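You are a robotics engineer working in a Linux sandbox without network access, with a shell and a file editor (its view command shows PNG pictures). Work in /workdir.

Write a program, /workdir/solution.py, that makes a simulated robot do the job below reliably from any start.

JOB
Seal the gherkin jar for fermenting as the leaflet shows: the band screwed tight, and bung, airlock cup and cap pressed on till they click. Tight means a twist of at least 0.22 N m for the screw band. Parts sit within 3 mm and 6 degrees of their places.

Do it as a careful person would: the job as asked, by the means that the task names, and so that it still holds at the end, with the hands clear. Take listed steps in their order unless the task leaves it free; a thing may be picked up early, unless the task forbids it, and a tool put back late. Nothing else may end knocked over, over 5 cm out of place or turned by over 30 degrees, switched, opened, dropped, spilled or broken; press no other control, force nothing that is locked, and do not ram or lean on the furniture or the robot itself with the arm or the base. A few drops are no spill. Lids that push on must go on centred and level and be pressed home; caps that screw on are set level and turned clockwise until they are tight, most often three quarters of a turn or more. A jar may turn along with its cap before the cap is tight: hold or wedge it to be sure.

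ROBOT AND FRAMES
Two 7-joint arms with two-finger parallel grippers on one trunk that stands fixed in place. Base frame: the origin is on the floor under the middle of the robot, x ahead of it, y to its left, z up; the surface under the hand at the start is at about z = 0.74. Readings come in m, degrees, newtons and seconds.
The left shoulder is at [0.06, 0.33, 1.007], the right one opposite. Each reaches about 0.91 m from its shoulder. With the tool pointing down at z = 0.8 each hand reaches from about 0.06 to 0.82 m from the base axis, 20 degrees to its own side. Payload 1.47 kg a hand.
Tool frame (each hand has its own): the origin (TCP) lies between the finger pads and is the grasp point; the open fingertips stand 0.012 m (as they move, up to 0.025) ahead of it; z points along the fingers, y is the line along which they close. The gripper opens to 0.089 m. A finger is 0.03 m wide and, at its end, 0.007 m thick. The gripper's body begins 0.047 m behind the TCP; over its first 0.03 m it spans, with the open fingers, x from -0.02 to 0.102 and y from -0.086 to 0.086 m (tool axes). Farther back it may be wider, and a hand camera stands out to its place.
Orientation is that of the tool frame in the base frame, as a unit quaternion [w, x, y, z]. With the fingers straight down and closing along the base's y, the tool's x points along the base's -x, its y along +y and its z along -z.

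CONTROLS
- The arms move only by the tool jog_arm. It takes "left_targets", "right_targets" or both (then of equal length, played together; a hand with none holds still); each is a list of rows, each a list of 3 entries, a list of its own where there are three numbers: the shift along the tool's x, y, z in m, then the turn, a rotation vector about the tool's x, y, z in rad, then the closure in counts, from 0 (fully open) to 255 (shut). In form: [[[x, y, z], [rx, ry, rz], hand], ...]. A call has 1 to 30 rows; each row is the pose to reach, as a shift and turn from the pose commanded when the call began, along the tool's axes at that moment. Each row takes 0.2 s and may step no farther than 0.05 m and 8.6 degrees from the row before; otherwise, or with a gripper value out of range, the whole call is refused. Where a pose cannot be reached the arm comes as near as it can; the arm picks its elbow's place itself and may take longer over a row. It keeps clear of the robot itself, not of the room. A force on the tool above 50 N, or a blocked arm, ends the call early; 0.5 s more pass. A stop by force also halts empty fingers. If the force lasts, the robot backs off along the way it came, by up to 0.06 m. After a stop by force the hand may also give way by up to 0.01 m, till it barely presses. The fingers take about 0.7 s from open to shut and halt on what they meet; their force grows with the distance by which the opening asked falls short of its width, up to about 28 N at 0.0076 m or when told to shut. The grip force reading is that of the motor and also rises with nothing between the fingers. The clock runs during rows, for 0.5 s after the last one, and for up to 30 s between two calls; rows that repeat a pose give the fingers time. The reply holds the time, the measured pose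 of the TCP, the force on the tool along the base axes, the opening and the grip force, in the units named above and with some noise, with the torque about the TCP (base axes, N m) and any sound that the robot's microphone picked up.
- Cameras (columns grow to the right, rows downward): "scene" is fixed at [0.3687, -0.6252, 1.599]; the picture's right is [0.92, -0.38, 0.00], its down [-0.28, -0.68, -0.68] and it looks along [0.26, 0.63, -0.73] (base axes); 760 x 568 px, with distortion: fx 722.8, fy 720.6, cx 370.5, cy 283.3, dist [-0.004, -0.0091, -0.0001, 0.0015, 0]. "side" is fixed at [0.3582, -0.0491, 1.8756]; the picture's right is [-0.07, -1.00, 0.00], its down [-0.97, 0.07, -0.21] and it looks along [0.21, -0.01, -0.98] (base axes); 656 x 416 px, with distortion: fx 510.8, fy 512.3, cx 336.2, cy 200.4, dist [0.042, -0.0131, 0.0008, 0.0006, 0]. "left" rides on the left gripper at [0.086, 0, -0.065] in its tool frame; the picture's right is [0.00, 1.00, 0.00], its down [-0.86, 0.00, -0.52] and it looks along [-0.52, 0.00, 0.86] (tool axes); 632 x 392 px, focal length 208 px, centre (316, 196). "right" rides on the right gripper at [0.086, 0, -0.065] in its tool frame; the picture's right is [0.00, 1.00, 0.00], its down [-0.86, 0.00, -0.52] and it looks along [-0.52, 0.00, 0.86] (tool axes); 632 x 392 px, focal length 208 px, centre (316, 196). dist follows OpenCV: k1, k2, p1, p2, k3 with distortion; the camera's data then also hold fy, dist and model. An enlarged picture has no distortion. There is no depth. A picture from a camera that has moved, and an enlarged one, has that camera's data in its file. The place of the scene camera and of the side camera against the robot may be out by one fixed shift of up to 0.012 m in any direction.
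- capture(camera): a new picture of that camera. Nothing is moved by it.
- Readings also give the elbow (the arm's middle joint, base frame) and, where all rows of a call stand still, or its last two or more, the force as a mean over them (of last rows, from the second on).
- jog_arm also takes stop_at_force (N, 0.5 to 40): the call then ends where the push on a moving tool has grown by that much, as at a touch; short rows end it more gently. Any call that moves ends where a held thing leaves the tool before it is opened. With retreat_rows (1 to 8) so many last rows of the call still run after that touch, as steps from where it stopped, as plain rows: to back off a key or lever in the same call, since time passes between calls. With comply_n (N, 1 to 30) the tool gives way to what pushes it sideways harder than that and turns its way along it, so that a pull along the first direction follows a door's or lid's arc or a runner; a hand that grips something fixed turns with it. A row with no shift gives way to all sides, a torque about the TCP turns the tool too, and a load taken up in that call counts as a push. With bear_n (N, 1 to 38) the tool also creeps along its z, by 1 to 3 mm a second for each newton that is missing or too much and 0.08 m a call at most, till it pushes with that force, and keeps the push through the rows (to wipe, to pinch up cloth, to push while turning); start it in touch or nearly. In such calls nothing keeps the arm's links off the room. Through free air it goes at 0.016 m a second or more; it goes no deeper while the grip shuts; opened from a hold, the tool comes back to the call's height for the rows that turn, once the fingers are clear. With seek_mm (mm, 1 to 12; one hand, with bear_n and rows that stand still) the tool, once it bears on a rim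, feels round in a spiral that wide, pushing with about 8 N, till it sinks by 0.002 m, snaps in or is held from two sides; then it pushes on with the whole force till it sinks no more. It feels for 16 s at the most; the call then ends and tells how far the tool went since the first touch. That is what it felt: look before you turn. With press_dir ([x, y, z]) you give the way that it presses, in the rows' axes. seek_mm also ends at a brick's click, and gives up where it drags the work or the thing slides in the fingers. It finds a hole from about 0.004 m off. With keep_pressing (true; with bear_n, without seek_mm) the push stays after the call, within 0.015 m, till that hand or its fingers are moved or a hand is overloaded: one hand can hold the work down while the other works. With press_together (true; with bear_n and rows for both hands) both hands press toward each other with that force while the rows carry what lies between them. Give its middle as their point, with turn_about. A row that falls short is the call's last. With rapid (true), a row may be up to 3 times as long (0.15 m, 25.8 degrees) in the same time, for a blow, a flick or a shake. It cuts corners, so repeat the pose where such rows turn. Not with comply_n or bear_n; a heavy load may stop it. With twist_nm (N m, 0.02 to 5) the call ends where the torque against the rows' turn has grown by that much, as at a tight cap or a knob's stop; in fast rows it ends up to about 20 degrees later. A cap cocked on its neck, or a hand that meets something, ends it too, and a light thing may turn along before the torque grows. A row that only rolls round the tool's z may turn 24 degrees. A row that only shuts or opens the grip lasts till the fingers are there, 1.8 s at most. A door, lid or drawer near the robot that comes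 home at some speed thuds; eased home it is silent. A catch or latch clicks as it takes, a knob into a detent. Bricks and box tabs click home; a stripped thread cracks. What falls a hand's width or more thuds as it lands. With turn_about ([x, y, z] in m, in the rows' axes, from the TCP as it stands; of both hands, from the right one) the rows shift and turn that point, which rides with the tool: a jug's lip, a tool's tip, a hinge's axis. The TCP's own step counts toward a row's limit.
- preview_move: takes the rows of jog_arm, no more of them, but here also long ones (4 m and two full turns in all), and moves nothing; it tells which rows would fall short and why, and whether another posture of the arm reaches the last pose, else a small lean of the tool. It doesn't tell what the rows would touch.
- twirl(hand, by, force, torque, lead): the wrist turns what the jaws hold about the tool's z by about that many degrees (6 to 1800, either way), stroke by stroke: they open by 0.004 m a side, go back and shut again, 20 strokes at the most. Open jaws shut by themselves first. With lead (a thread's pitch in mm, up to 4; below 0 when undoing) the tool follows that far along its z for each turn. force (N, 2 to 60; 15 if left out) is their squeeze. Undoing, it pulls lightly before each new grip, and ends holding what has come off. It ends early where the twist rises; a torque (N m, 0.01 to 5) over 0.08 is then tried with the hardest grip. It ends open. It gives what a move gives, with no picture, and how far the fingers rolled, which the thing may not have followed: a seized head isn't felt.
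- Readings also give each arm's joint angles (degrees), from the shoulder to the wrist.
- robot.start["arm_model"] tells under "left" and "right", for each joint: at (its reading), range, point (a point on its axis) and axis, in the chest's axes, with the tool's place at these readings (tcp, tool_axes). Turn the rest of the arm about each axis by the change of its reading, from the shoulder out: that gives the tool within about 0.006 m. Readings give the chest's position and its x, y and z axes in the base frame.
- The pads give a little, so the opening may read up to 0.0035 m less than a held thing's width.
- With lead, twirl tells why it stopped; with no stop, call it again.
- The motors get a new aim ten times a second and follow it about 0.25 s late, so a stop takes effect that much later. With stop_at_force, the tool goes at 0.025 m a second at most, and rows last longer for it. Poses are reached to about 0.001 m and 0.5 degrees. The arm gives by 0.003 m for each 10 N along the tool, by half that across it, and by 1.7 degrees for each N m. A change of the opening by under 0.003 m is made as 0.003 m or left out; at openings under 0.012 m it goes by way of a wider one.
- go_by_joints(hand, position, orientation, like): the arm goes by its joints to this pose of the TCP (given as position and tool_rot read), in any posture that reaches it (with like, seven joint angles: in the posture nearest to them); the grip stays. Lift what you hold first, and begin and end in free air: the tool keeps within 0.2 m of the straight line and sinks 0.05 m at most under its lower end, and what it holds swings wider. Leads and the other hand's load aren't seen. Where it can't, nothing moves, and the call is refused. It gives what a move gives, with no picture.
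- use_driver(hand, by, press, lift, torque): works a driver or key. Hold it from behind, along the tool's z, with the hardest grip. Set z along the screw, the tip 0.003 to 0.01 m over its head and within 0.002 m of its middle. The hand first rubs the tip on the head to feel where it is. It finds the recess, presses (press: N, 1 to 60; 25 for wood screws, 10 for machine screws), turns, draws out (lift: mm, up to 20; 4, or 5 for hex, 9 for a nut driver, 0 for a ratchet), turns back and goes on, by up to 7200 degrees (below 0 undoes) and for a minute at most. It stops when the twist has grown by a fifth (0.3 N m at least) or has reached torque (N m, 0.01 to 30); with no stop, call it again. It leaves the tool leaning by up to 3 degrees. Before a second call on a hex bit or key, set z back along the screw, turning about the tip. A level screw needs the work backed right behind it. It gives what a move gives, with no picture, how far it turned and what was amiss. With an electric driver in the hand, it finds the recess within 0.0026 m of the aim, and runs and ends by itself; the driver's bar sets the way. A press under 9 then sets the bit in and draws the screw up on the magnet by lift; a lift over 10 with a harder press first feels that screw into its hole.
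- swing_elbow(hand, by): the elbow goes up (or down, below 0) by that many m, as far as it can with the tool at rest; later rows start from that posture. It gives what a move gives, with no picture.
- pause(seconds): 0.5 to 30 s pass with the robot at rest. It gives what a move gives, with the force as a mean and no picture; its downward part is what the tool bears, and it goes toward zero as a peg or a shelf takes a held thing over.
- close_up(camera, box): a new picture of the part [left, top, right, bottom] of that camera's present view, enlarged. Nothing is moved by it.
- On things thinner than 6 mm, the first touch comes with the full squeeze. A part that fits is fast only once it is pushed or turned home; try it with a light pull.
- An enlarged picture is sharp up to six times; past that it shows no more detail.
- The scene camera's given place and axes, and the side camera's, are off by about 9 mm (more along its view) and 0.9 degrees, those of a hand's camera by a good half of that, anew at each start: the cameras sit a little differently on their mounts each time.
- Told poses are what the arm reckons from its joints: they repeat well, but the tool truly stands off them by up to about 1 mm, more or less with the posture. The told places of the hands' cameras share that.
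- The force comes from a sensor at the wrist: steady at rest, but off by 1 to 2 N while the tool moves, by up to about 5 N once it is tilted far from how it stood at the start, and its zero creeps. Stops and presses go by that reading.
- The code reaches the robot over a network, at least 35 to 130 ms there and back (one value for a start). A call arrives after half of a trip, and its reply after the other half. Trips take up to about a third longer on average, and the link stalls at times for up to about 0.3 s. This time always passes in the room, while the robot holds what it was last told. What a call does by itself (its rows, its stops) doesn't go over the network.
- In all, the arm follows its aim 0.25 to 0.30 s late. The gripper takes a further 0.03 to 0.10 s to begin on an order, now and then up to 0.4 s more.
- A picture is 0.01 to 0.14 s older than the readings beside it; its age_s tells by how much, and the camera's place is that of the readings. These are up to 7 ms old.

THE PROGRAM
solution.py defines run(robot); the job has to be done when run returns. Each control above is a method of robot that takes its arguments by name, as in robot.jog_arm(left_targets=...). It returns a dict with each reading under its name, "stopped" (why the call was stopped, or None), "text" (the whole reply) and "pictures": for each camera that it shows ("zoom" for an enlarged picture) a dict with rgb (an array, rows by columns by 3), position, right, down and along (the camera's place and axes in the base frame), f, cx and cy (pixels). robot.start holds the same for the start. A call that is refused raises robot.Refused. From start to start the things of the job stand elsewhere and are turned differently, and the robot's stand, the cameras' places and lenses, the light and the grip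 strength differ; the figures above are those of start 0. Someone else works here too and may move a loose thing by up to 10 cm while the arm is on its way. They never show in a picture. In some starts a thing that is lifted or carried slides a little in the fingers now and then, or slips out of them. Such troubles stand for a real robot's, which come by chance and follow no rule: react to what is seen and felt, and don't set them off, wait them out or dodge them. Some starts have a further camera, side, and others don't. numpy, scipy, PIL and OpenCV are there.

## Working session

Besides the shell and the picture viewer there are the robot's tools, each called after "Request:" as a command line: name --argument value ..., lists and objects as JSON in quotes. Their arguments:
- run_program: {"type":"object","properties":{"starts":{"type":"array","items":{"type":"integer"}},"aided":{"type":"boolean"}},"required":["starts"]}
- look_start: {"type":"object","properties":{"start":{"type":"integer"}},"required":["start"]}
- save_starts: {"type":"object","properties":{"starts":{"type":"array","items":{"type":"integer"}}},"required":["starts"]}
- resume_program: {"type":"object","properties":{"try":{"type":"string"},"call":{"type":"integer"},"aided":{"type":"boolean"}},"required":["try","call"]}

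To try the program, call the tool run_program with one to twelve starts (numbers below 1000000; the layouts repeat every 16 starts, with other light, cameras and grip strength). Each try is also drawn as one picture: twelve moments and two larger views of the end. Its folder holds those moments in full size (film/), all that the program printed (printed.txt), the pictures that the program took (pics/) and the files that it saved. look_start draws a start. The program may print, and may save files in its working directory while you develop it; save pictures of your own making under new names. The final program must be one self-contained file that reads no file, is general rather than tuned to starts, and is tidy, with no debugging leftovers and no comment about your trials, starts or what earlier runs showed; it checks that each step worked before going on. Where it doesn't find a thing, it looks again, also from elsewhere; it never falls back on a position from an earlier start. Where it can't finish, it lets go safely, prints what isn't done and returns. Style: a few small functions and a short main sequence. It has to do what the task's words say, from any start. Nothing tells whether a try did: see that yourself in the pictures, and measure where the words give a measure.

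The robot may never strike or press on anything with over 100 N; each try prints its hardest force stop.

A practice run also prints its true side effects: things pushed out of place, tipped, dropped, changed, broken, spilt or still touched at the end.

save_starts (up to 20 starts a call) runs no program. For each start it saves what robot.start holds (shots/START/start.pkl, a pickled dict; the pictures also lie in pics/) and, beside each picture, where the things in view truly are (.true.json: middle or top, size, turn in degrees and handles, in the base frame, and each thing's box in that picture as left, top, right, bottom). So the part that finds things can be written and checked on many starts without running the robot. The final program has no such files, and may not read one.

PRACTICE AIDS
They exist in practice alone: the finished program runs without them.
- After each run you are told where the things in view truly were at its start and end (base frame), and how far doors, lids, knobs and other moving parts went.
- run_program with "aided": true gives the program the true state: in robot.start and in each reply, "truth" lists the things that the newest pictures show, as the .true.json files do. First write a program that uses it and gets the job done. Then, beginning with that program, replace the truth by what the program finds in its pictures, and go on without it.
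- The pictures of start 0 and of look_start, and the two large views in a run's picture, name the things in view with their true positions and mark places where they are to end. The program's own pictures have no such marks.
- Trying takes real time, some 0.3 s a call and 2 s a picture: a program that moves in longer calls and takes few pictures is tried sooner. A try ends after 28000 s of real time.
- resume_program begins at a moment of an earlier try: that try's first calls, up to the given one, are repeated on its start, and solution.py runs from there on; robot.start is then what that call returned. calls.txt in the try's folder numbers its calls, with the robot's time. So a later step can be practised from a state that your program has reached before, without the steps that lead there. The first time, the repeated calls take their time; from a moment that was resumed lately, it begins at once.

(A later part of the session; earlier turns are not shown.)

View /workdir/runs/002_start0/pics/001_zoom.png

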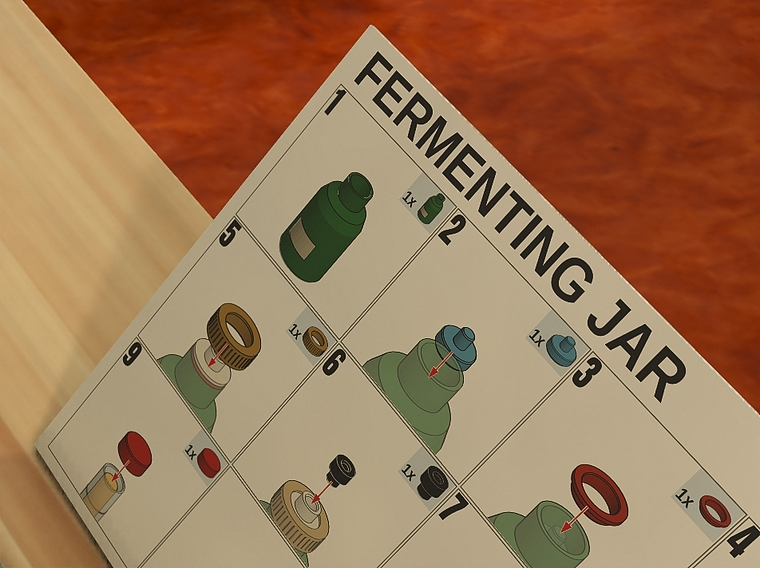

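View /workdir/runs/002_start0/pics/002_zoom.png

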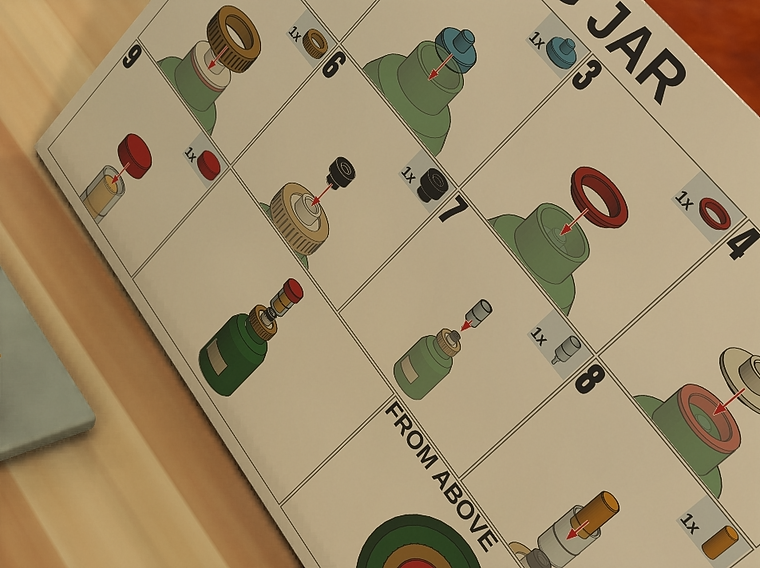

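View /workdir/runs/002_start0/pics/009_zoom.png

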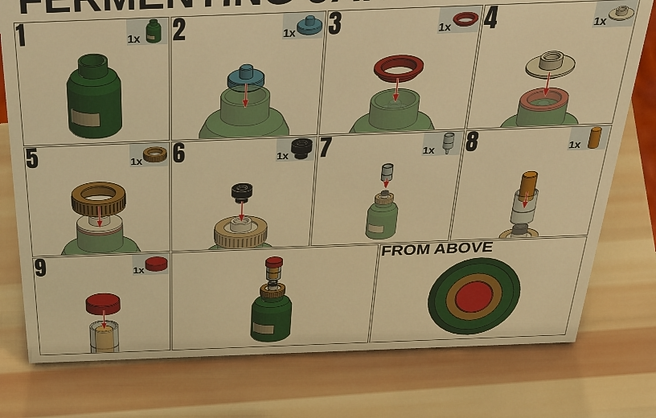

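View /workdir/runs/002_start0/pics/005_zoom.png

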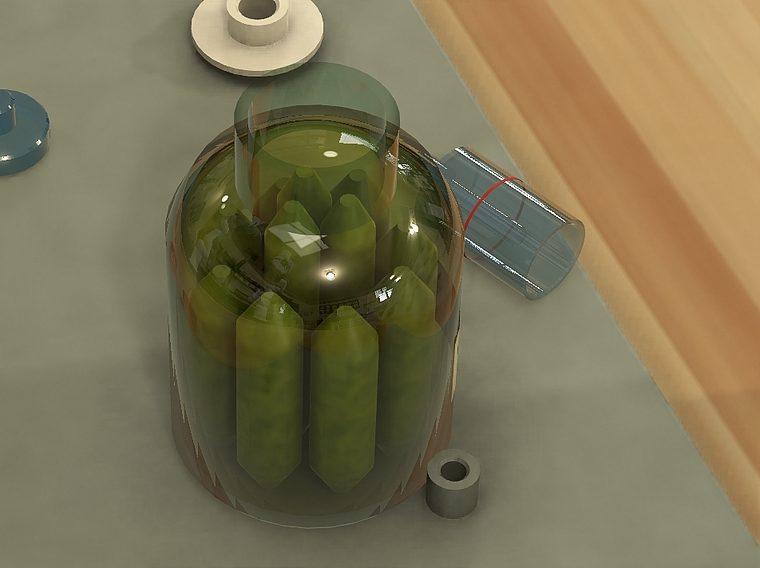

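View /workdir/runs/002_start0/pics/006_zoom.png

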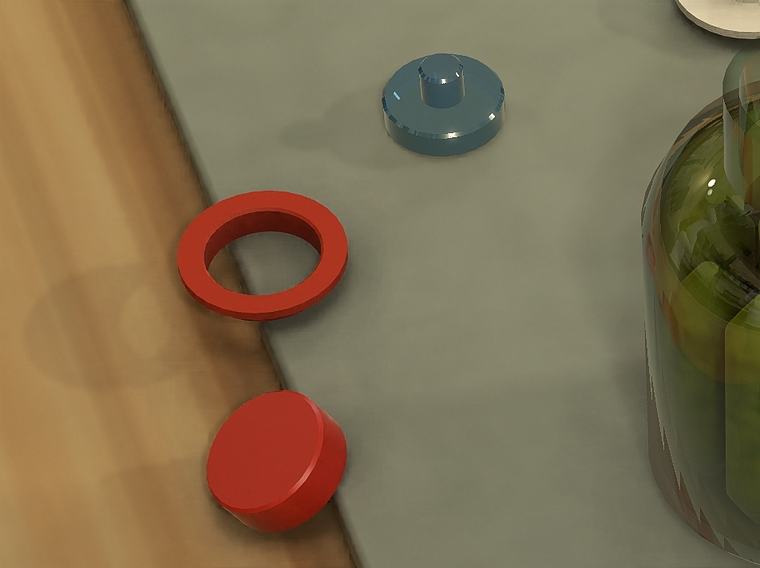

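View /workdir/runs/002_start0/pics/007_zoom.png

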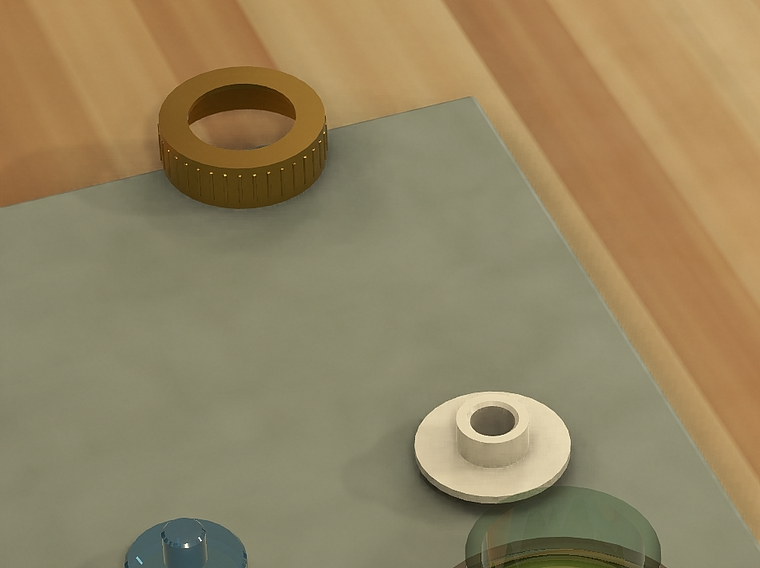

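View /workdir/runs/002_start0/pics/008_zoom.png

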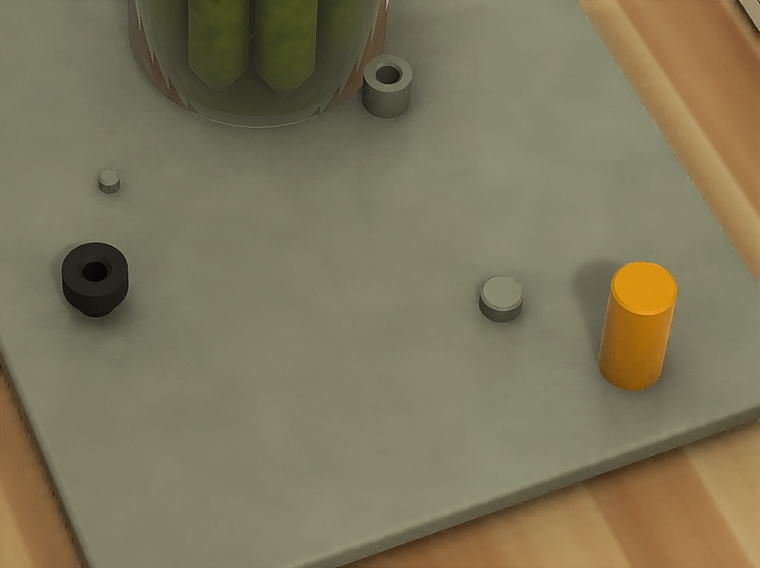

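```bash
cd /workdir; cat > t1.py <<'E'
import json,pickle,glob,numpy as np
from PIL import Image
for s in range(16):
    T={}
    for f in glob.glob(f'shots/{s}/pics/*.true.json'):
        for t in json.load(open(f))['things']: T[t['name']]=t
    st=pickle.load(open(f'shots/{s}/start.pkl','rb'))
    print('START',s,st['left_position'],st['right_position'],st['left_tool_rot'],st['right_tool_rot'],st['chest position'],{k:(v['rgb'].shape,np.round(v['position'],2).tolist(),v['f']) for k,v in st['pictures'].items()})
    for n in sorted(T):
        t=T[n];print('   ',n.ljust(16),t['centre'],t['size'],t['yaw'],t['tilt'],t['foot_top_z'],[ (k,t[k]) for k in t if k not in('name','centre','size','yaw','tilt','foot_top_z','box')])
for cam in ('scene','side'):
  for k in range(2):
    W=Image.new('RGB',(4*500,2*400))
    for i in range(8):
        im=Image.fromarray(pickle.load(open(f'shots/{k*8+i}/start.pkl','rb'))['pictures'][cam]['rgb']);im.thumbnail((500,400));W.paste(im,(i%4*500,i//4*400))
    W.save(f'pics/all_{cam}{k}.png')
E
python t1.py
```

```text
START 0 [0.4258, 0.1825, 1.0786] [0.3693, -0.1316, 1.1291] [0.0, 0.0, 1.0, 0.0] [0.0, 0.0, 1.0, -0.001] [-0.0001, 0.0002, 1.0071] {'scene': ((568, 760, 3), [0.37, -0.63, 1.6], 722.8), 'right': ((392, 632, 3), [0.28, -0.13, 1.19], 207.7), 'left': ((392, 632, 3), [0.34, 0.18, 1.14], 207.7), 'side': ((416, 656, 3), [0.36, -0.05, 1.88], 510.8)}
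    airlock bell     [0.718, -0.155, 0.777] [0.022, 0.022, 0.046] 64.0 0 [0.754, 0.8] []
    airlock cap      [0.507, 0.088, 0.756] [0.04, 0.04, 0.014] -167.0 28 [0.738, 0.773] []
    airlock cup      [0.745, 0.097, 0.771] [0.034, 0.034, 0.082] 161.0 90 [0.754, 0.788] []
    gherkin jar      [0.656, 0.032, 0.829] [0.098, 0.098, 0.15] 86.0 0 [0.754, 0.904] []
    holed jar lid    [0.712, 0.223, 0.764] [0.052, 0.052, 0.02] 60.0 0 [0.754, 0.774] []
    pickle weight    [0.6, 0.207, 0.765] [0.039, 0.039, 0.023] -15.0 0 [0.754, 0.777] []
    pickling board   [0.649, 0.115, 0.755] [0.6, 0.26, 0.03] -90.0 0 [0.74, 0.769] []
    rubber bung      [0.556, -0.061, 0.764] [0.023, 0.023, 0.02] 5.0 0 [0.754, 0.774] []
    rubber jar seal  [0.527, 0.163, 0.759] [0.052, 0.052, 0.01] -168.0 0 [0.754, 0.764] []
    screw band       [0.69, 0.408, 0.763] [0.06, 0.06, 0.018] -91.0 0 [0.754, 0.772] []
START 1 [0.3762, 0.1086, 1.1547] [0.3411, -0.1925, 1.1567] [0.0, 0.001, 1.0, 0.0] [0.0, 0.0, 1.0, 0.0] [0.0002, -0.0001, 1.0069] {'scene': ((568, 760, 3), [0.35, -0.76, 1.59], 707.1), 'right': ((392, 632, 3), [0.26, -0.19, 1.22], 207.7), 'left': ((392, 632, 3), [0.29, 0.11, 1.22], 207.7), 'side': ((416, 656, 3), [0.27, -0.15, 1.87], 524.0)}
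    airlock bell     [0.72, -0.29, 0.777] [0.022, 0.022, 0.046] 21.0 0 [0.754, 0.8] []
    airlock cap      [0.537, -0.339, 0.761] [0.04, 0.04, 0.014] -94.0 0 [0.754, 0.768] []
    airlock cup      [0.593, 0.076, 0.771] [0.034, 0.034, 0.082] 155.0 90 [0.754, 0.788] []
    gherkin jar      [0.653, -0.105, 0.829] [0.098, 0.098, 0.15] 75.0 0 [0.754, 0.904] []
    holed jar lid    [0.67, 0.045, 0.764] [0.052, 0.052, 0.02] 89.0 0 [0.754, 0.774] []
    pickle weight    [0.458, -0.141, 0.751] [0.039, 0.039, 0.023] -42.0 0 [0.74, 0.763] []
    rubber bung      [0.533, 0.024, 0.764] [0.023, 0.023, 0.02] -89.0 0 [0.754, 0.774] []
    rubber jar seal  [0.437, 0.125, 0.745] [0.052, 0.052, 0.01] 102.0 0 [0.74, 0.75] []
    screw band       [0.597, 0.245, 0.763] [0.06, 0.06, 0.018] -145.0 0 [0.754, 0.772] []
START 2 [0.3448, 0.1863, 1.1561] [0.3645, -0.1436, 1.0906] [-0.001, 0.0, 1.0, 0.0] [0.0, 0.001, 1.0, 0.0] [0.0, 0.0, 1.007] {'scene': ((568, 760, 3), [0.21, 0.64, 1.54], 656.3), 'right': ((392, 632, 3), [0.28, -0.14, 1.16], 207.7), 'left': ((392, 632, 3), [0.26, 0.19, 1.22], 207.7), 'side': ((416, 656, 3), [0.6, 0.01, 1.87], 569.8)}
    airlock bell     [0.693, -0.209, 0.777] [0.022, 0.022, 0.046] 53.0 0 [0.754, 0.8] []
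    airlock cap      [0.469, -0.072, 0.758] [0.04, 0.04, 0.014] -168.0 37 [0.738, 0.778] []
    airlock cup      [0.697, -0.095, 0.771] [0.034, 0.034, 0.082] 36.0 90 [0.754, 0.788] []
    gherkin jar      [0.69, 0.148, 0.829] [0.098, 0.098, 0.15] 118.0 0 [0.754, 0.904] []
    holed jar lid    [0.602, 0.275, 0.764] [0.052, 0.052, 0.02] 28.0 0 [0.754, 0.774] []
    pickle weight    [0.493, 0.069, 0.765] [0.039, 0.039, 0.023] 33.0 0 [0.754, 0.777] []
    rubber bung      [0.541, -0.182, 0.764] [0.023, 0.023, 0.02] 153.0 0 [0.754, 0.774] []
    rubber jar seal  [0.477, 0.338, 0.754] [0.052, 0.052, 0.01] -91.0 28 [0.737, 0.771] []
    screw band       [0.708, 0.311, 0.763] [0.06, 0.06, 0.018] 158.0 0 [0.754, 0.772] []
START 3 [0.3724, 0.1202, 1.0796] [0.4252, -0.1832, 1.0494] [0.0, 0.001, 1.0, 0.0] [0.001, 0.001, 1.0, 0.0] [-0.0001, -0.0002, 1.007] {'scene': ((568, 760, 3), [0.2, 0.64, 1.46], 686.7), 'right': ((392, 632, 3), [0.34, -0.18, 1.11], 207.7), 'left': ((392, 632, 3), [0.28, 0.12, 1.14], 207.7), 'side': ((416, 656, 3), [0.52, -0.14, 1.85], 361.1)}
    airlock bell     [0.617, -0.329, 0.763] [0.022, 0.022, 0.046] -37.0 0 [0.74, 0.786] []
    airlock cap      [0.561, -0.217, 0.761] [0.04, 0.04, 0.014] 163.0 0 [0.754, 0.768] []
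    airlock cup      [0.622, -0.209, 0.771] [0.034, 0.034, 0.082] 158.0 90 [0.752, 0.79] []
    gherkin jar      [0.766, 0.051, 0.824] [0.098, 0.098, 0.15] -5.0 16 [0.738, 0.911] []
    holed jar lid    [0.591, 0.056, 0.764] [0.052, 0.052, 0.02] 130.0 0 [0.754, 0.774] []
    pickle weight    [0.447, 0.006, 0.751] [0.039, 0.039, 0.023] 169.0 0 [0.74, 0.763] []
    pickling board   [0.61, 0.0, 0.755] [0.6, 0.26, 0.03] -90.0 0 [0.74, 0.769] []
    rubber bung      [0.509, -0.005, 0.764] [0.023, 0.023, 0.02] 161.0 0 [0.754, 0.774] []
    rubber jar seal  [0.446, 0.219, 0.745] [0.052, 0.052, 0.01] 177.0 0 [0.74, 0.75] []
    screw band       [0.676, 0.271, 0.763] [0.06, 0.06, 0.018] -128.0 0 [0.754, 0.772] []
START 4 [0.4286, 0.1752, 1.0673] [0.3751, -0.1113, 1.1507] [0.0, 0.0, 1.0, 0.0] [0.0, 0.0, 1.0, 0.0] [-0.0, -0.0001, 1.0069] {'scene': ((568, 760, 3), [0.07, -0.88, 1.76], 767.3), 'right': ((392, 632, 3), [0.29, -0.11, 1.22], 207.7), 'left': ((392, 632, 3), [0.34, 0.18, 1.13], 207.7), 'side': ((416, 656, 3), [0.09, 0.26, 2.11], 569.8)}
    airlock bell     [0.728, -0.213, 0.777] [0.022, 0.022, 0.046] -139.0 0 [0.754, 0.8] []
    airlock cap      [0.57, -0.11, 0.761] [0.04, 0.04, 0.014] -114.0 0 [0.754, 0.768] []
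    airlock cup      [0.732, 0.026, 0.771] [0.034, 0.034, 0.082] -42.0 90 [0.754, 0.788] []
    gherkin jar      [0.639, 0.049, 0.829] [0.098, 0.098, 0.15] -91.0 0 [0.754, 0.904] []
    holed jar lid    [0.739, 0.199, 0.764] [0.052, 0.052, 0.02] 28.0 0 [0.754, 0.774] []
    pickle weight    [0.453, -0.099, 0.751] [0.039, 0.039, 0.023] -167.0 0 [0.74, 0.763] []
    pickling board   [0.62, 0.071, 0.755] [0.6, 0.26, 0.03] -91.0 0 [0.74, 0.769] []
    rubber bung      [0.492, 0.091, 0.764] [0.023, 0.023, 0.02] 132.0 0 [0.754, 0.774] []
    rubber jar seal  [0.475, 0.235, 0.752] [0.052, 0.052, 0.01] -116.0 23 [0.734, 0.771] []
    screw band       [0.732, 0.303, 0.763] [0.06, 0.06, 0.018] 38.0 0 [0.754, 0.772] []
START 5 [0.3198, 0.0244, 1.1572] [0.4244, -0.3238, 1.056] [0.001, 0.0, 1.0, 0.0] [-0.001, 0.0, 1.0, 0.001] [-0.0001, -0.0002, 1.007] {'scene': ((568, 760, 3), [0.19, 0.56, 1.48], 724.5), 'right': ((392, 632, 3), [0.34, -0.32, 1.12], 207.7), 'left': ((392, 632, 3), [0.23, 0.03, 1.22], 207.7), 'side': ((416, 656, 3), [0.65, -0.05, 1.86], 459.9)}
    airlock bell     [0.713, -0.317, 0.777] [0.022, 0.022, 0.046] 164.0 0 [0.754, 0.8] []
    airlock cap      [0.534, -0.408, 0.747] [0.04, 0.04, 0.014] -18.0 0 [0.74, 0.754] []
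    airlock cup      [0.611, -0.189, 0.771] [0.034, 0.034, 0.082] 21.0 90 [0.754, 0.788] []
    gherkin jar      [0.632, -0.08, 0.829] [0.098, 0.098, 0.15] 38.0 0 [0.754, 0.904] []
    holed jar lid    [0.673, 0.054, 0.764] [0.052, 0.052, 0.02] -111.0 0 [0.754, 0.774] []
    pickle weight    [0.5, -0.087, 0.765] [0.039, 0.039, 0.023] 16.0 0 [0.754, 0.777] []
    pickling board   [0.604, -0.078, 0.755] [0.6, 0.26, 0.03] -88.0 0 [0.74, 0.769] []
    rubber bung      [0.492, -0.253, 0.764] [0.023, 0.023, 0.02] -12.0 0 [0.754, 0.774] []
    rubber jar seal  [0.509, 0.051, 0.759] [0.052, 0.052, 0.01] 80.0 0 [0.754, 0.764] []
    screw band       [0.641, 0.209, 0.763] [0.06, 0.06, 0.018] -113.0 0 [0.754, 0.772] []
START 6 [0.3545, 0.1661, 1.0926] [0.4207, -0.1933, 1.0626] [0.0, 0.0, 1.0, 0.0] [0.0, 0.001, 1.0, 0.0] [-0.0001, 0.0001, 1.0069] {'scene': ((568, 760, 3), [0.06, 0.98, 1.68], 767.3), 'right': ((392, 632, 3), [0.34, -0.19, 1.13], 207.7), 'left': ((392, 632, 3), [0.27, 0.17, 1.16], 207.7), 'side': ((416, 656, 3), [0.39, -0.22, 1.81], 502.4)}
    airlock bell     [0.75, -0.159, 0.777] [0.022, 0.022, 0.046] 76.0 0 [0.754, 0.8] []
    airlock cap      [0.501, 0.11, 0.747] [0.04, 0.04, 0.014] -170.0 0 [0.74, 0.754] []
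    airlock cup      [0.766, -0.024, 0.771] [0.034, 0.034, 0.082] 106.0 90 [0.754, 0.788] []
    gherkin jar      [0.67, 0.037, 0.829] [0.098, 0.098, 0.15] -107.0 0 [0.754, 0.904] []
    holed jar lid    [0.751, 0.137, 0.764] [0.052, 0.052, 0.02] 90.0 0 [0.754, 0.774] []
    pickle weight    [0.496, 0.229, 0.751] [0.039, 0.039, 0.023] -68.0 0 [0.74, 0.763] []
    rubber bung      [0.502, -0.079, 0.75] [0.023, 0.023, 0.02] -147.0 0 [0.74, 0.76] []
    rubber jar seal  [0.604, 0.303, 0.759] [0.052, 0.052, 0.01] -147.0 0 [0.754, 0.764] []
    screw band       [0.769, 0.378, 0.763] [0.06, 0.06, 0.018] 13.0 0 [0.754, 0.772] []
START 7 [0.4381, 0.1493, 1.0606] [0.36, -0.1541, 1.1053] [0.0, 0.0, 1.0, 0.0] [0.001, 0.001, 1.0, 0.001] [-0.0001, -0.0001, 1.007] {'scene': ((568, 760, 3), [0.21, -0.65, 1.56], 705.2), 'right': ((392, 632, 3), [0.27, -0.15, 1.17], 207.7), 'left': ((392, 632, 3), [0.35, 0.15, 1.12], 207.7), 'side': ((416, 656, 3), [0.35, 0.04, 1.88], 523.0)}
    airlock bell     [0.724, -0.241, 0.777] [0.022, 0.022, 0.046] -61.0 0 [0.754, 0.8] []
    airlock cap      [0.62, -0.252, 0.757] [0.04, 0.04, 0.014] -14.0 33 [0.737, 0.776] []
    airlock cup      [0.764, -0.177, 0.771] [0.034, 0.034, 0.082] -143.0 90 [0.754, 0.788] []
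    gherkin jar      [0.645, 0.056, 0.829] [0.098, 0.098, 0.15] -90.0 0 [0.754, 0.904] []
    holed jar lid    [0.764, -0.002, 0.764] [0.052, 0.052, 0.02] -145.0 0 [0.754, 0.774] []
    pickle weight    [0.576, -0.161, 0.765] [0.039, 0.039, 0.023] -5.0 0 [0.754, 0.777] []
    pickling board   [0.66, 0.056, 0.755] [0.6, 0.26, 0.03] -90.0 0 [0.74, 0.769] []
    rubber bung      [0.517, 0.039, 0.75] [0.023, 0.023, 0.02] 169.0 0 [0.74, 0.76] []
    rubber jar seal  [0.572, 0.164, 0.759] [0.052, 0.052, 0.01] 3.0 0 [0.754, 0.764] []
    screw band       [0.692, 0.375, 0.757] [0.06, 0.06, 0.018] -2.0 17 [0.74, 0.775] []
START 8 [0.3918, 0.2463, 1.0675] [0.4198, -0.1931, 1.064] [0.0, 0.0, 1.0, 0.0] [0.0, 0.0, 1.0, -0.001] [0.0, -0.0002, 1.0069] {'scene': ((568, 760, 3), [1.11, 0.27, 1.67], 694.4), 'right': ((392, 632, 3), [0.33, -0.19, 1.13], 207.7), 'left': ((392, 632, 3), [0.3, 0.25, 1.13], 207.7), 'side': ((416, 656, 3), [0.31, 0.29, 1.83], 493.4)}
    airlock bell     [0.698, -0.169, 0.777] [0.022, 0.022, 0.046] 22.0 0 [0.754, 0.8] []
    airlock cap      [0.533, -0.145, 0.761] [0.04, 0.04, 0.014] 124.0 0 [0.754, 0.768] []
    airlock cup      [0.774, 0.077, 0.771] [0.034, 0.034, 0.082] 40.0 90 [0.754, 0.788] []
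    gherkin jar      [0.759, 0.273, 0.829] [0.098, 0.098, 0.15] -142.0 0 [0.754, 0.904] []
    holed jar lid    [0.773, 0.151, 0.764] [0.052, 0.052, 0.02] -67.0 0 [0.754, 0.774] []
    pickle weight    [0.52, 0.396, 0.76] [0.039, 0.039, 0.023] -126.0 47 [0.732, 0.788] []
    pickling board   [0.66, 0.1, 0.755] [0.6, 0.26, 0.03] -90.0 0 [0.74, 0.769] []
    rubber bung      [0.63, 0.0, 0.764] [0.023, 0.023, 0.02] -122.0 0 [0.754, 0.774] []
    rubber jar seal  [0.522, 0.024, 0.755] [0.052, 0.052, 0.01] -170.0 33 [0.735, 0.775] []
    screw band       [0.71, 0.409, 0.76] [0.06, 0.06, 0.018] 164.0 23 [0.737, 0.783] []
START 9 [0.4024, 0.5377, 1.1066] [0.3651, -0.2845, 1.1388] [0.0, 0.0, 1.0, 0.0] [0.0, 0.0, 1.0, 0.0] [-0.0001, 0.0001, 1.0069] {'scene': ((568, 760, 3), [0.11, 0.52, 1.77], 715.6), 'right': ((392, 632, 3), [0.28, -0.29, 1.2], 207.7), 'left': ((392, 632, 3), [0.31, 0.54, 1.17], 207.7), 'side': ((416, 656, 3), [0.44, -0.03, 2.0], 402.5)}
    airlock bell     [0.736, -0.304, 0.777] [0.022, 0.022, 0.046] -107.0 0 [0.754, 0.8] []
    airlock cap      [0.499, -0.254, 0.747] [0.04, 0.04, 0.014] -28.0 0 [0.74, 0.754] []
    airlock cup      [0.669, 0.154, 0.771] [0.034, 0.034, 0.082] -38.0 90 [0.754, 0.788] []
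    gherkin jar      [0.682, -0.017, 0.829] [0.098, 0.098, 0.15] 167.0 0 [0.754, 0.904] []
    holed jar lid    [0.801, -0.032, 0.757] [0.052, 0.052, 0.02] -117.0 31 [0.73, 0.784] []
    pickle weight    [0.513, 0.271, 0.759] [0.039, 0.039, 0.023] -65.0 33 [0.735, 0.783] []
    rubber bung      [0.534, -0.372, 0.75] [0.023, 0.023, 0.02] -29.0 180 [0.74, 0.76] []
    rubber jar seal  [0.492, 0.171, 0.745] [0.052, 0.052, 0.01] -108.0 0 [0.74, 0.75] []
    screw band       [0.794, 0.212, 0.76] [0.06, 0.06, 0.018] 16.0 25 [0.737, 0.784] []
START 10 [0.3913, 0.0166, 1.1516] [0.4045, -0.3488, 1.0922] [0.0, 0.0, 1.0, 0.0] [0.0, 0.0, 1.0, 0.0] [-0.0001, 0.0002, 1.0071] {'scene': ((568, 760, 3), [0.47, -0.84, 1.45], 767.3), 'right': ((392, 632, 3), [0.32, -0.35, 1.16], 207.7), 'left': ((392, 632, 3), [0.3, 0.02, 1.22], 207.7), 'side': ((416, 656, 3), [0.4, -0.12, 1.86], 491.2)}
    airlock bell     [0.78, -0.317, 0.777] [0.022, 0.022, 0.046] 47.0 0 [0.754, 0.8] []
    airlock cap      [0.594, -0.25, 0.761] [0.04, 0.04, 0.014] 151.0 0 [0.754, 0.768] []
    airlock cup      [0.859, 0.081, 0.759] [0.034, 0.034, 0.082] 101.0 93 [0.733, 0.786] []
    gherkin jar      [0.689, -0.211, 0.829] [0.098, 0.098, 0.15] -178.0 0 [0.754, 0.904] []
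    holed jar lid    [0.754, 0.171, 0.764] [0.052, 0.052, 0.02] 125.0 0 [0.754, 0.774] []
    pickle weight    [0.668, 0.129, 0.765] [0.039, 0.039, 0.023] -122.0 0 [0.754, 0.777] []
    rubber bung      [0.598, -0.116, 0.764] [0.023, 0.023, 0.02] 178.0 0 [0.754, 0.774] []
    rubber jar seal  [0.564, 0.038, 0.754] [0.052, 0.052, 0.01] -20.0 28 [0.734, 0.774] []
    screw band       [0.791, 0.277, 0.759] [0.06, 0.06, 0.018] -57.0 21 [0.736, 0.782] []
START 11 [0.4529, 0.6643, 1.0867] [0.3519, -0.1728, 1.1432] [0.0, 0.0, 1.0, -0.001] [0.0, 0.0, 1.0, 0.0] [0.0002, -0.0, 1.0071] {'scene': ((568, 760, 3), [0.38, -0.67, 1.56], 767.3), 'right': ((392, 632, 3), [0.27, -0.17, 1.21], 207.7), 'left': ((392, 632, 3), [0.37, 0.67, 1.15], 207.7), 'side': ((416, 656, 3), [0.21, 0.06, 1.92], 569.8)}
    airlock bell     [0.756, -0.319, 0.751] [0.022, 0.022, 0.046] 176.0 90 [0.737, 0.764] []
    airlock cap      [0.613, -0.21, 0.761] [0.04, 0.04, 0.014] 178.0 0 [0.754, 0.768] []
    airlock cup      [0.74, 0.024, 0.771] [0.034, 0.034, 0.082] 152.0 90 [0.754, 0.788] []
    gherkin jar      [0.643, 0.025, 0.829] [0.098, 0.098, 0.15] -92.0 0 [0.754, 0.904] []
    holed jar lid    [0.701, 0.12, 0.764] [0.052, 0.052, 0.02] 168.0 0 [0.754, 0.774] []
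    pickle weight    [0.557, -0.132, 0.765] [0.039, 0.039, 0.023] -177.0 0 [0.754, 0.777] []
    rubber bung      [0.554, -0.003, 0.764] [0.023, 0.023, 0.02] -123.0 0 [0.754, 0.774] []
    rubber jar seal  [0.585, 0.28, 0.759] [0.052, 0.052, 0.01] 73.0 0 [0.754, 0.764] []
    screw band       [0.761, 0.327, 0.762] [0.06, 0.06, 0.018] -162.0 27 [0.736, 0.787] []
START 12 [0.383, 0.0825, 1.0579] [0.4243, -0.31, 1.0636] [0.0, 0.0, 1.0, 0.0] [0.0, 0.0, 1.0, 0.0] [0.0001, -0.0, 1.0069] {'scene': ((568, 760, 3), [0.51, -0.76, 1.62], 767.3), 'right': ((392, 632, 3), [0.34, -0.31, 1.13], 207.7), 'left': ((392, 632, 3), [0.3, 0.08, 1.12], 207.7), 'side': ((416, 656, 3), [0.34, -0.09, 1.83], 482.5)}
    airlock bell     [0.772, -0.446, 0.751] [0.022, 0.022, 0.046] -2.0 90 [0.736, 0.766] []
    airlock cap      [0.638, -0.308, 0.761] [0.04, 0.04, 0.014] 86.0 0 [0.754, 0.768] []
    airlock cup      [0.738, -0.282, 0.771] [0.034, 0.034, 0.082] 86.0 90 [0.754, 0.788] []
    gherkin jar      [0.693, -0.132, 0.829] [0.098, 0.098, 0.15] -173.0 0 [0.754, 0.904] []
    holed jar lid    [0.691, 0.111, 0.764] [0.052, 0.052, 0.02] -129.0 0 [0.754, 0.774] []
    pickle weight    [0.532, -0.258, 0.751] [0.039, 0.039, 0.023] -40.0 0 [0.74, 0.763] []
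    rubber bung      [0.548, 0.0, 0.75] [0.023, 0.023, 0.02] -91.0 0 [0.74, 0.76] []
    rubber jar seal  [0.579, -0.151, 0.759] [0.052, 0.052, 0.01] 76.0 0 [0.754, 0.764] []
    screw band       [0.807, 0.149, 0.763] [0.06, 0.06, 0.018] 58.0 0 [0.754, 0.772] []
START 13 [0.374, 0.1161, 1.133] [0.4419, -0.2178, 1.1012] [0.001, 0.001, 1.0, 0.001] [0.0, 0.001, 1.0, 0.0] [-0.0, -0.0001, 1.0071] {'scene': ((568, 760, 3), [0.4, -0.79, 1.47], 676.9), 'right': ((392, 632, 3), [0.36, -0.22, 1.17], 207.7), 'left': ((392, 632, 3), [0.29, 0.12, 1.2], 207.7), 'side': ((416, 656, 3), [0.31, -0.12, 1.86], 493.7)}
    airlock bell     [0.686, -0.207, 0.777] [0.022, 0.022, 0.046] -30.0 0 [0.754, 0.8] []
    airlock cap      [0.546, -0.199, 0.761] [0.04, 0.04, 0.014] -54.0 0 [0.754, 0.768] []
    airlock cup      [0.734, 0.016, 0.771] [0.034, 0.034, 0.082] 153.0 90 [0.754, 0.788] []
    gherkin jar      [0.625, 0.053, 0.829] [0.098, 0.098, 0.15] 93.0 0 [0.754, 0.904] []
    holed jar lid    [0.619, -0.061, 0.764] [0.052, 0.052, 0.02] -149.0 0 [0.754, 0.774] []
    pickle weight    [0.441, 0.197, 0.751] [0.039, 0.039, 0.023] -146.0 0 [0.74, 0.763] []
    rubber bung      [0.448, -0.129, 0.75] [0.023, 0.023, 0.02] 64.0 0 [0.74, 0.76] []
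    rubber jar seal  [0.524, 0.051, 0.759] [0.052, 0.052, 0.01] -147.0 0 [0.754, 0.764] []
    screw band       [0.675, 0.305, 0.763] [0.06, 0.06, 0.018] -68.0 0 [0.754, 0.772] []
START 14 [0.38, 0.0946, 1.1213] [0.4178, -0.1995, 1.0851] [0.0, 0.0, 1.0, 0.0] [0.0, 0.001, 1.0, 0.001] [-0.0002, 0.0001, 1.007] {'scene': ((568, 760, 3), [0.31, 0.62, 1.46], 662.8), 'right': ((392, 632, 3), [0.33, -0.2, 1.15], 207.7), 'left': ((392, 632, 3), [0.29, 0.1, 1.19], 207.7), 'side': ((416, 656, 3), [0.37, 0.01, 1.83], 569.8)}
    airlock bell     [0.699, -0.292, 0.777] [0.022, 0.022, 0.046] 27.0 0 [0.754, 0.8] []
    airlock cap      [0.515, -0.255, 0.761] [0.04, 0.04, 0.014] 148.0 0 [0.754, 0.768] []
    airlock cup      [0.752, -0.146, 0.771] [0.034, 0.034, 0.082] -66.0 90 [0.754, 0.788] []
    gherkin jar      [0.661, -0.003, 0.829] [0.098, 0.098, 0.15] -13.0 0 [0.754, 0.904] []
    holed jar lid    [0.64, 0.16, 0.764] [0.052, 0.052, 0.02] -1.0 0 [0.754, 0.774] []
    pickle weight    [0.55, 0.036, 0.765] [0.039, 0.039, 0.023] -136.0 0 [0.754, 0.777] []
    pickling board   [0.638, -0.031, 0.755] [0.6, 0.26, 0.03] -93.0 0 [0.74, 0.769] []
    rubber bung      [0.599, -0.138, 0.764] [0.023, 0.023, 0.02] 123.0 0 [0.754, 0.774] []
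    rubber jar seal  [0.593, 0.259, 0.759] [0.052, 0.052, 0.01] -22.0 0 [0.754, 0.764] []
    screw band       [0.755, 0.238, 0.763] [0.06, 0.06, 0.018] 30.0 0 [0.754, 0.772] []
START 15 [0.4251, 0.1836, 1.059] [0.3456, -0.1847, 1.12] [0.0, -0.001, 1.0, 0.0] [-0.001, 0.002, 1.0, 0.0] [-0.0001, 0.0001, 1.0069] {'scene': ((568, 760, 3), [1.03, -0.1, 1.72], 720.7), 'right': ((392, 632, 3), [0.26, -0.19, 1.18], 207.7), 'left': ((392, 632, 3), [0.34, 0.18, 1.12], 207.7), 'side': ((416, 656, 3), [0.34, -0.18, 1.87], 490.9)}
    airlock bell     [0.598, -0.238, 0.777] [0.022, 0.022, 0.046] 27.0 0 [0.754, 0.8] []
    airlock cap      [0.452, -0.049, 0.747] [0.04, 0.04, 0.014] 31.0 0 [0.74, 0.754] []
    airlock cup      [0.586, -0.171, 0.771] [0.034, 0.034, 0.082] -142.0 90 [0.754, 0.788] []
    gherkin jar      [0.704, 0.047, 0.829] [0.098, 0.098, 0.15] 161.0 0 [0.754, 0.904] []
    holed jar lid    [0.7, 0.203, 0.764] [0.052, 0.052, 0.02] 140.0 0 [0.754, 0.774] []
    pickle weight    [0.507, 0.257, 0.765] [0.039, 0.039, 0.023] -73.0 0 [0.754, 0.777] []
    pickling board   [0.613, 0.021, 0.755] [0.6, 0.26, 0.03] -90.0 0 [0.74, 0.769] []
    rubber bung      [0.443, 0.018, 0.75] [0.023, 0.023, 0.02] -39.0 0 [0.74, 0.76] []
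    rubber jar seal  [0.537, 0.001, 0.759] [0.052, 0.052, 0.01] -162.0 0 [0.754, 0.764] []
    screw band       [0.679, 0.304, 0.763] [0.06, 0.06, 0.018] -111.0 0 [0.754, 0.772] []
```

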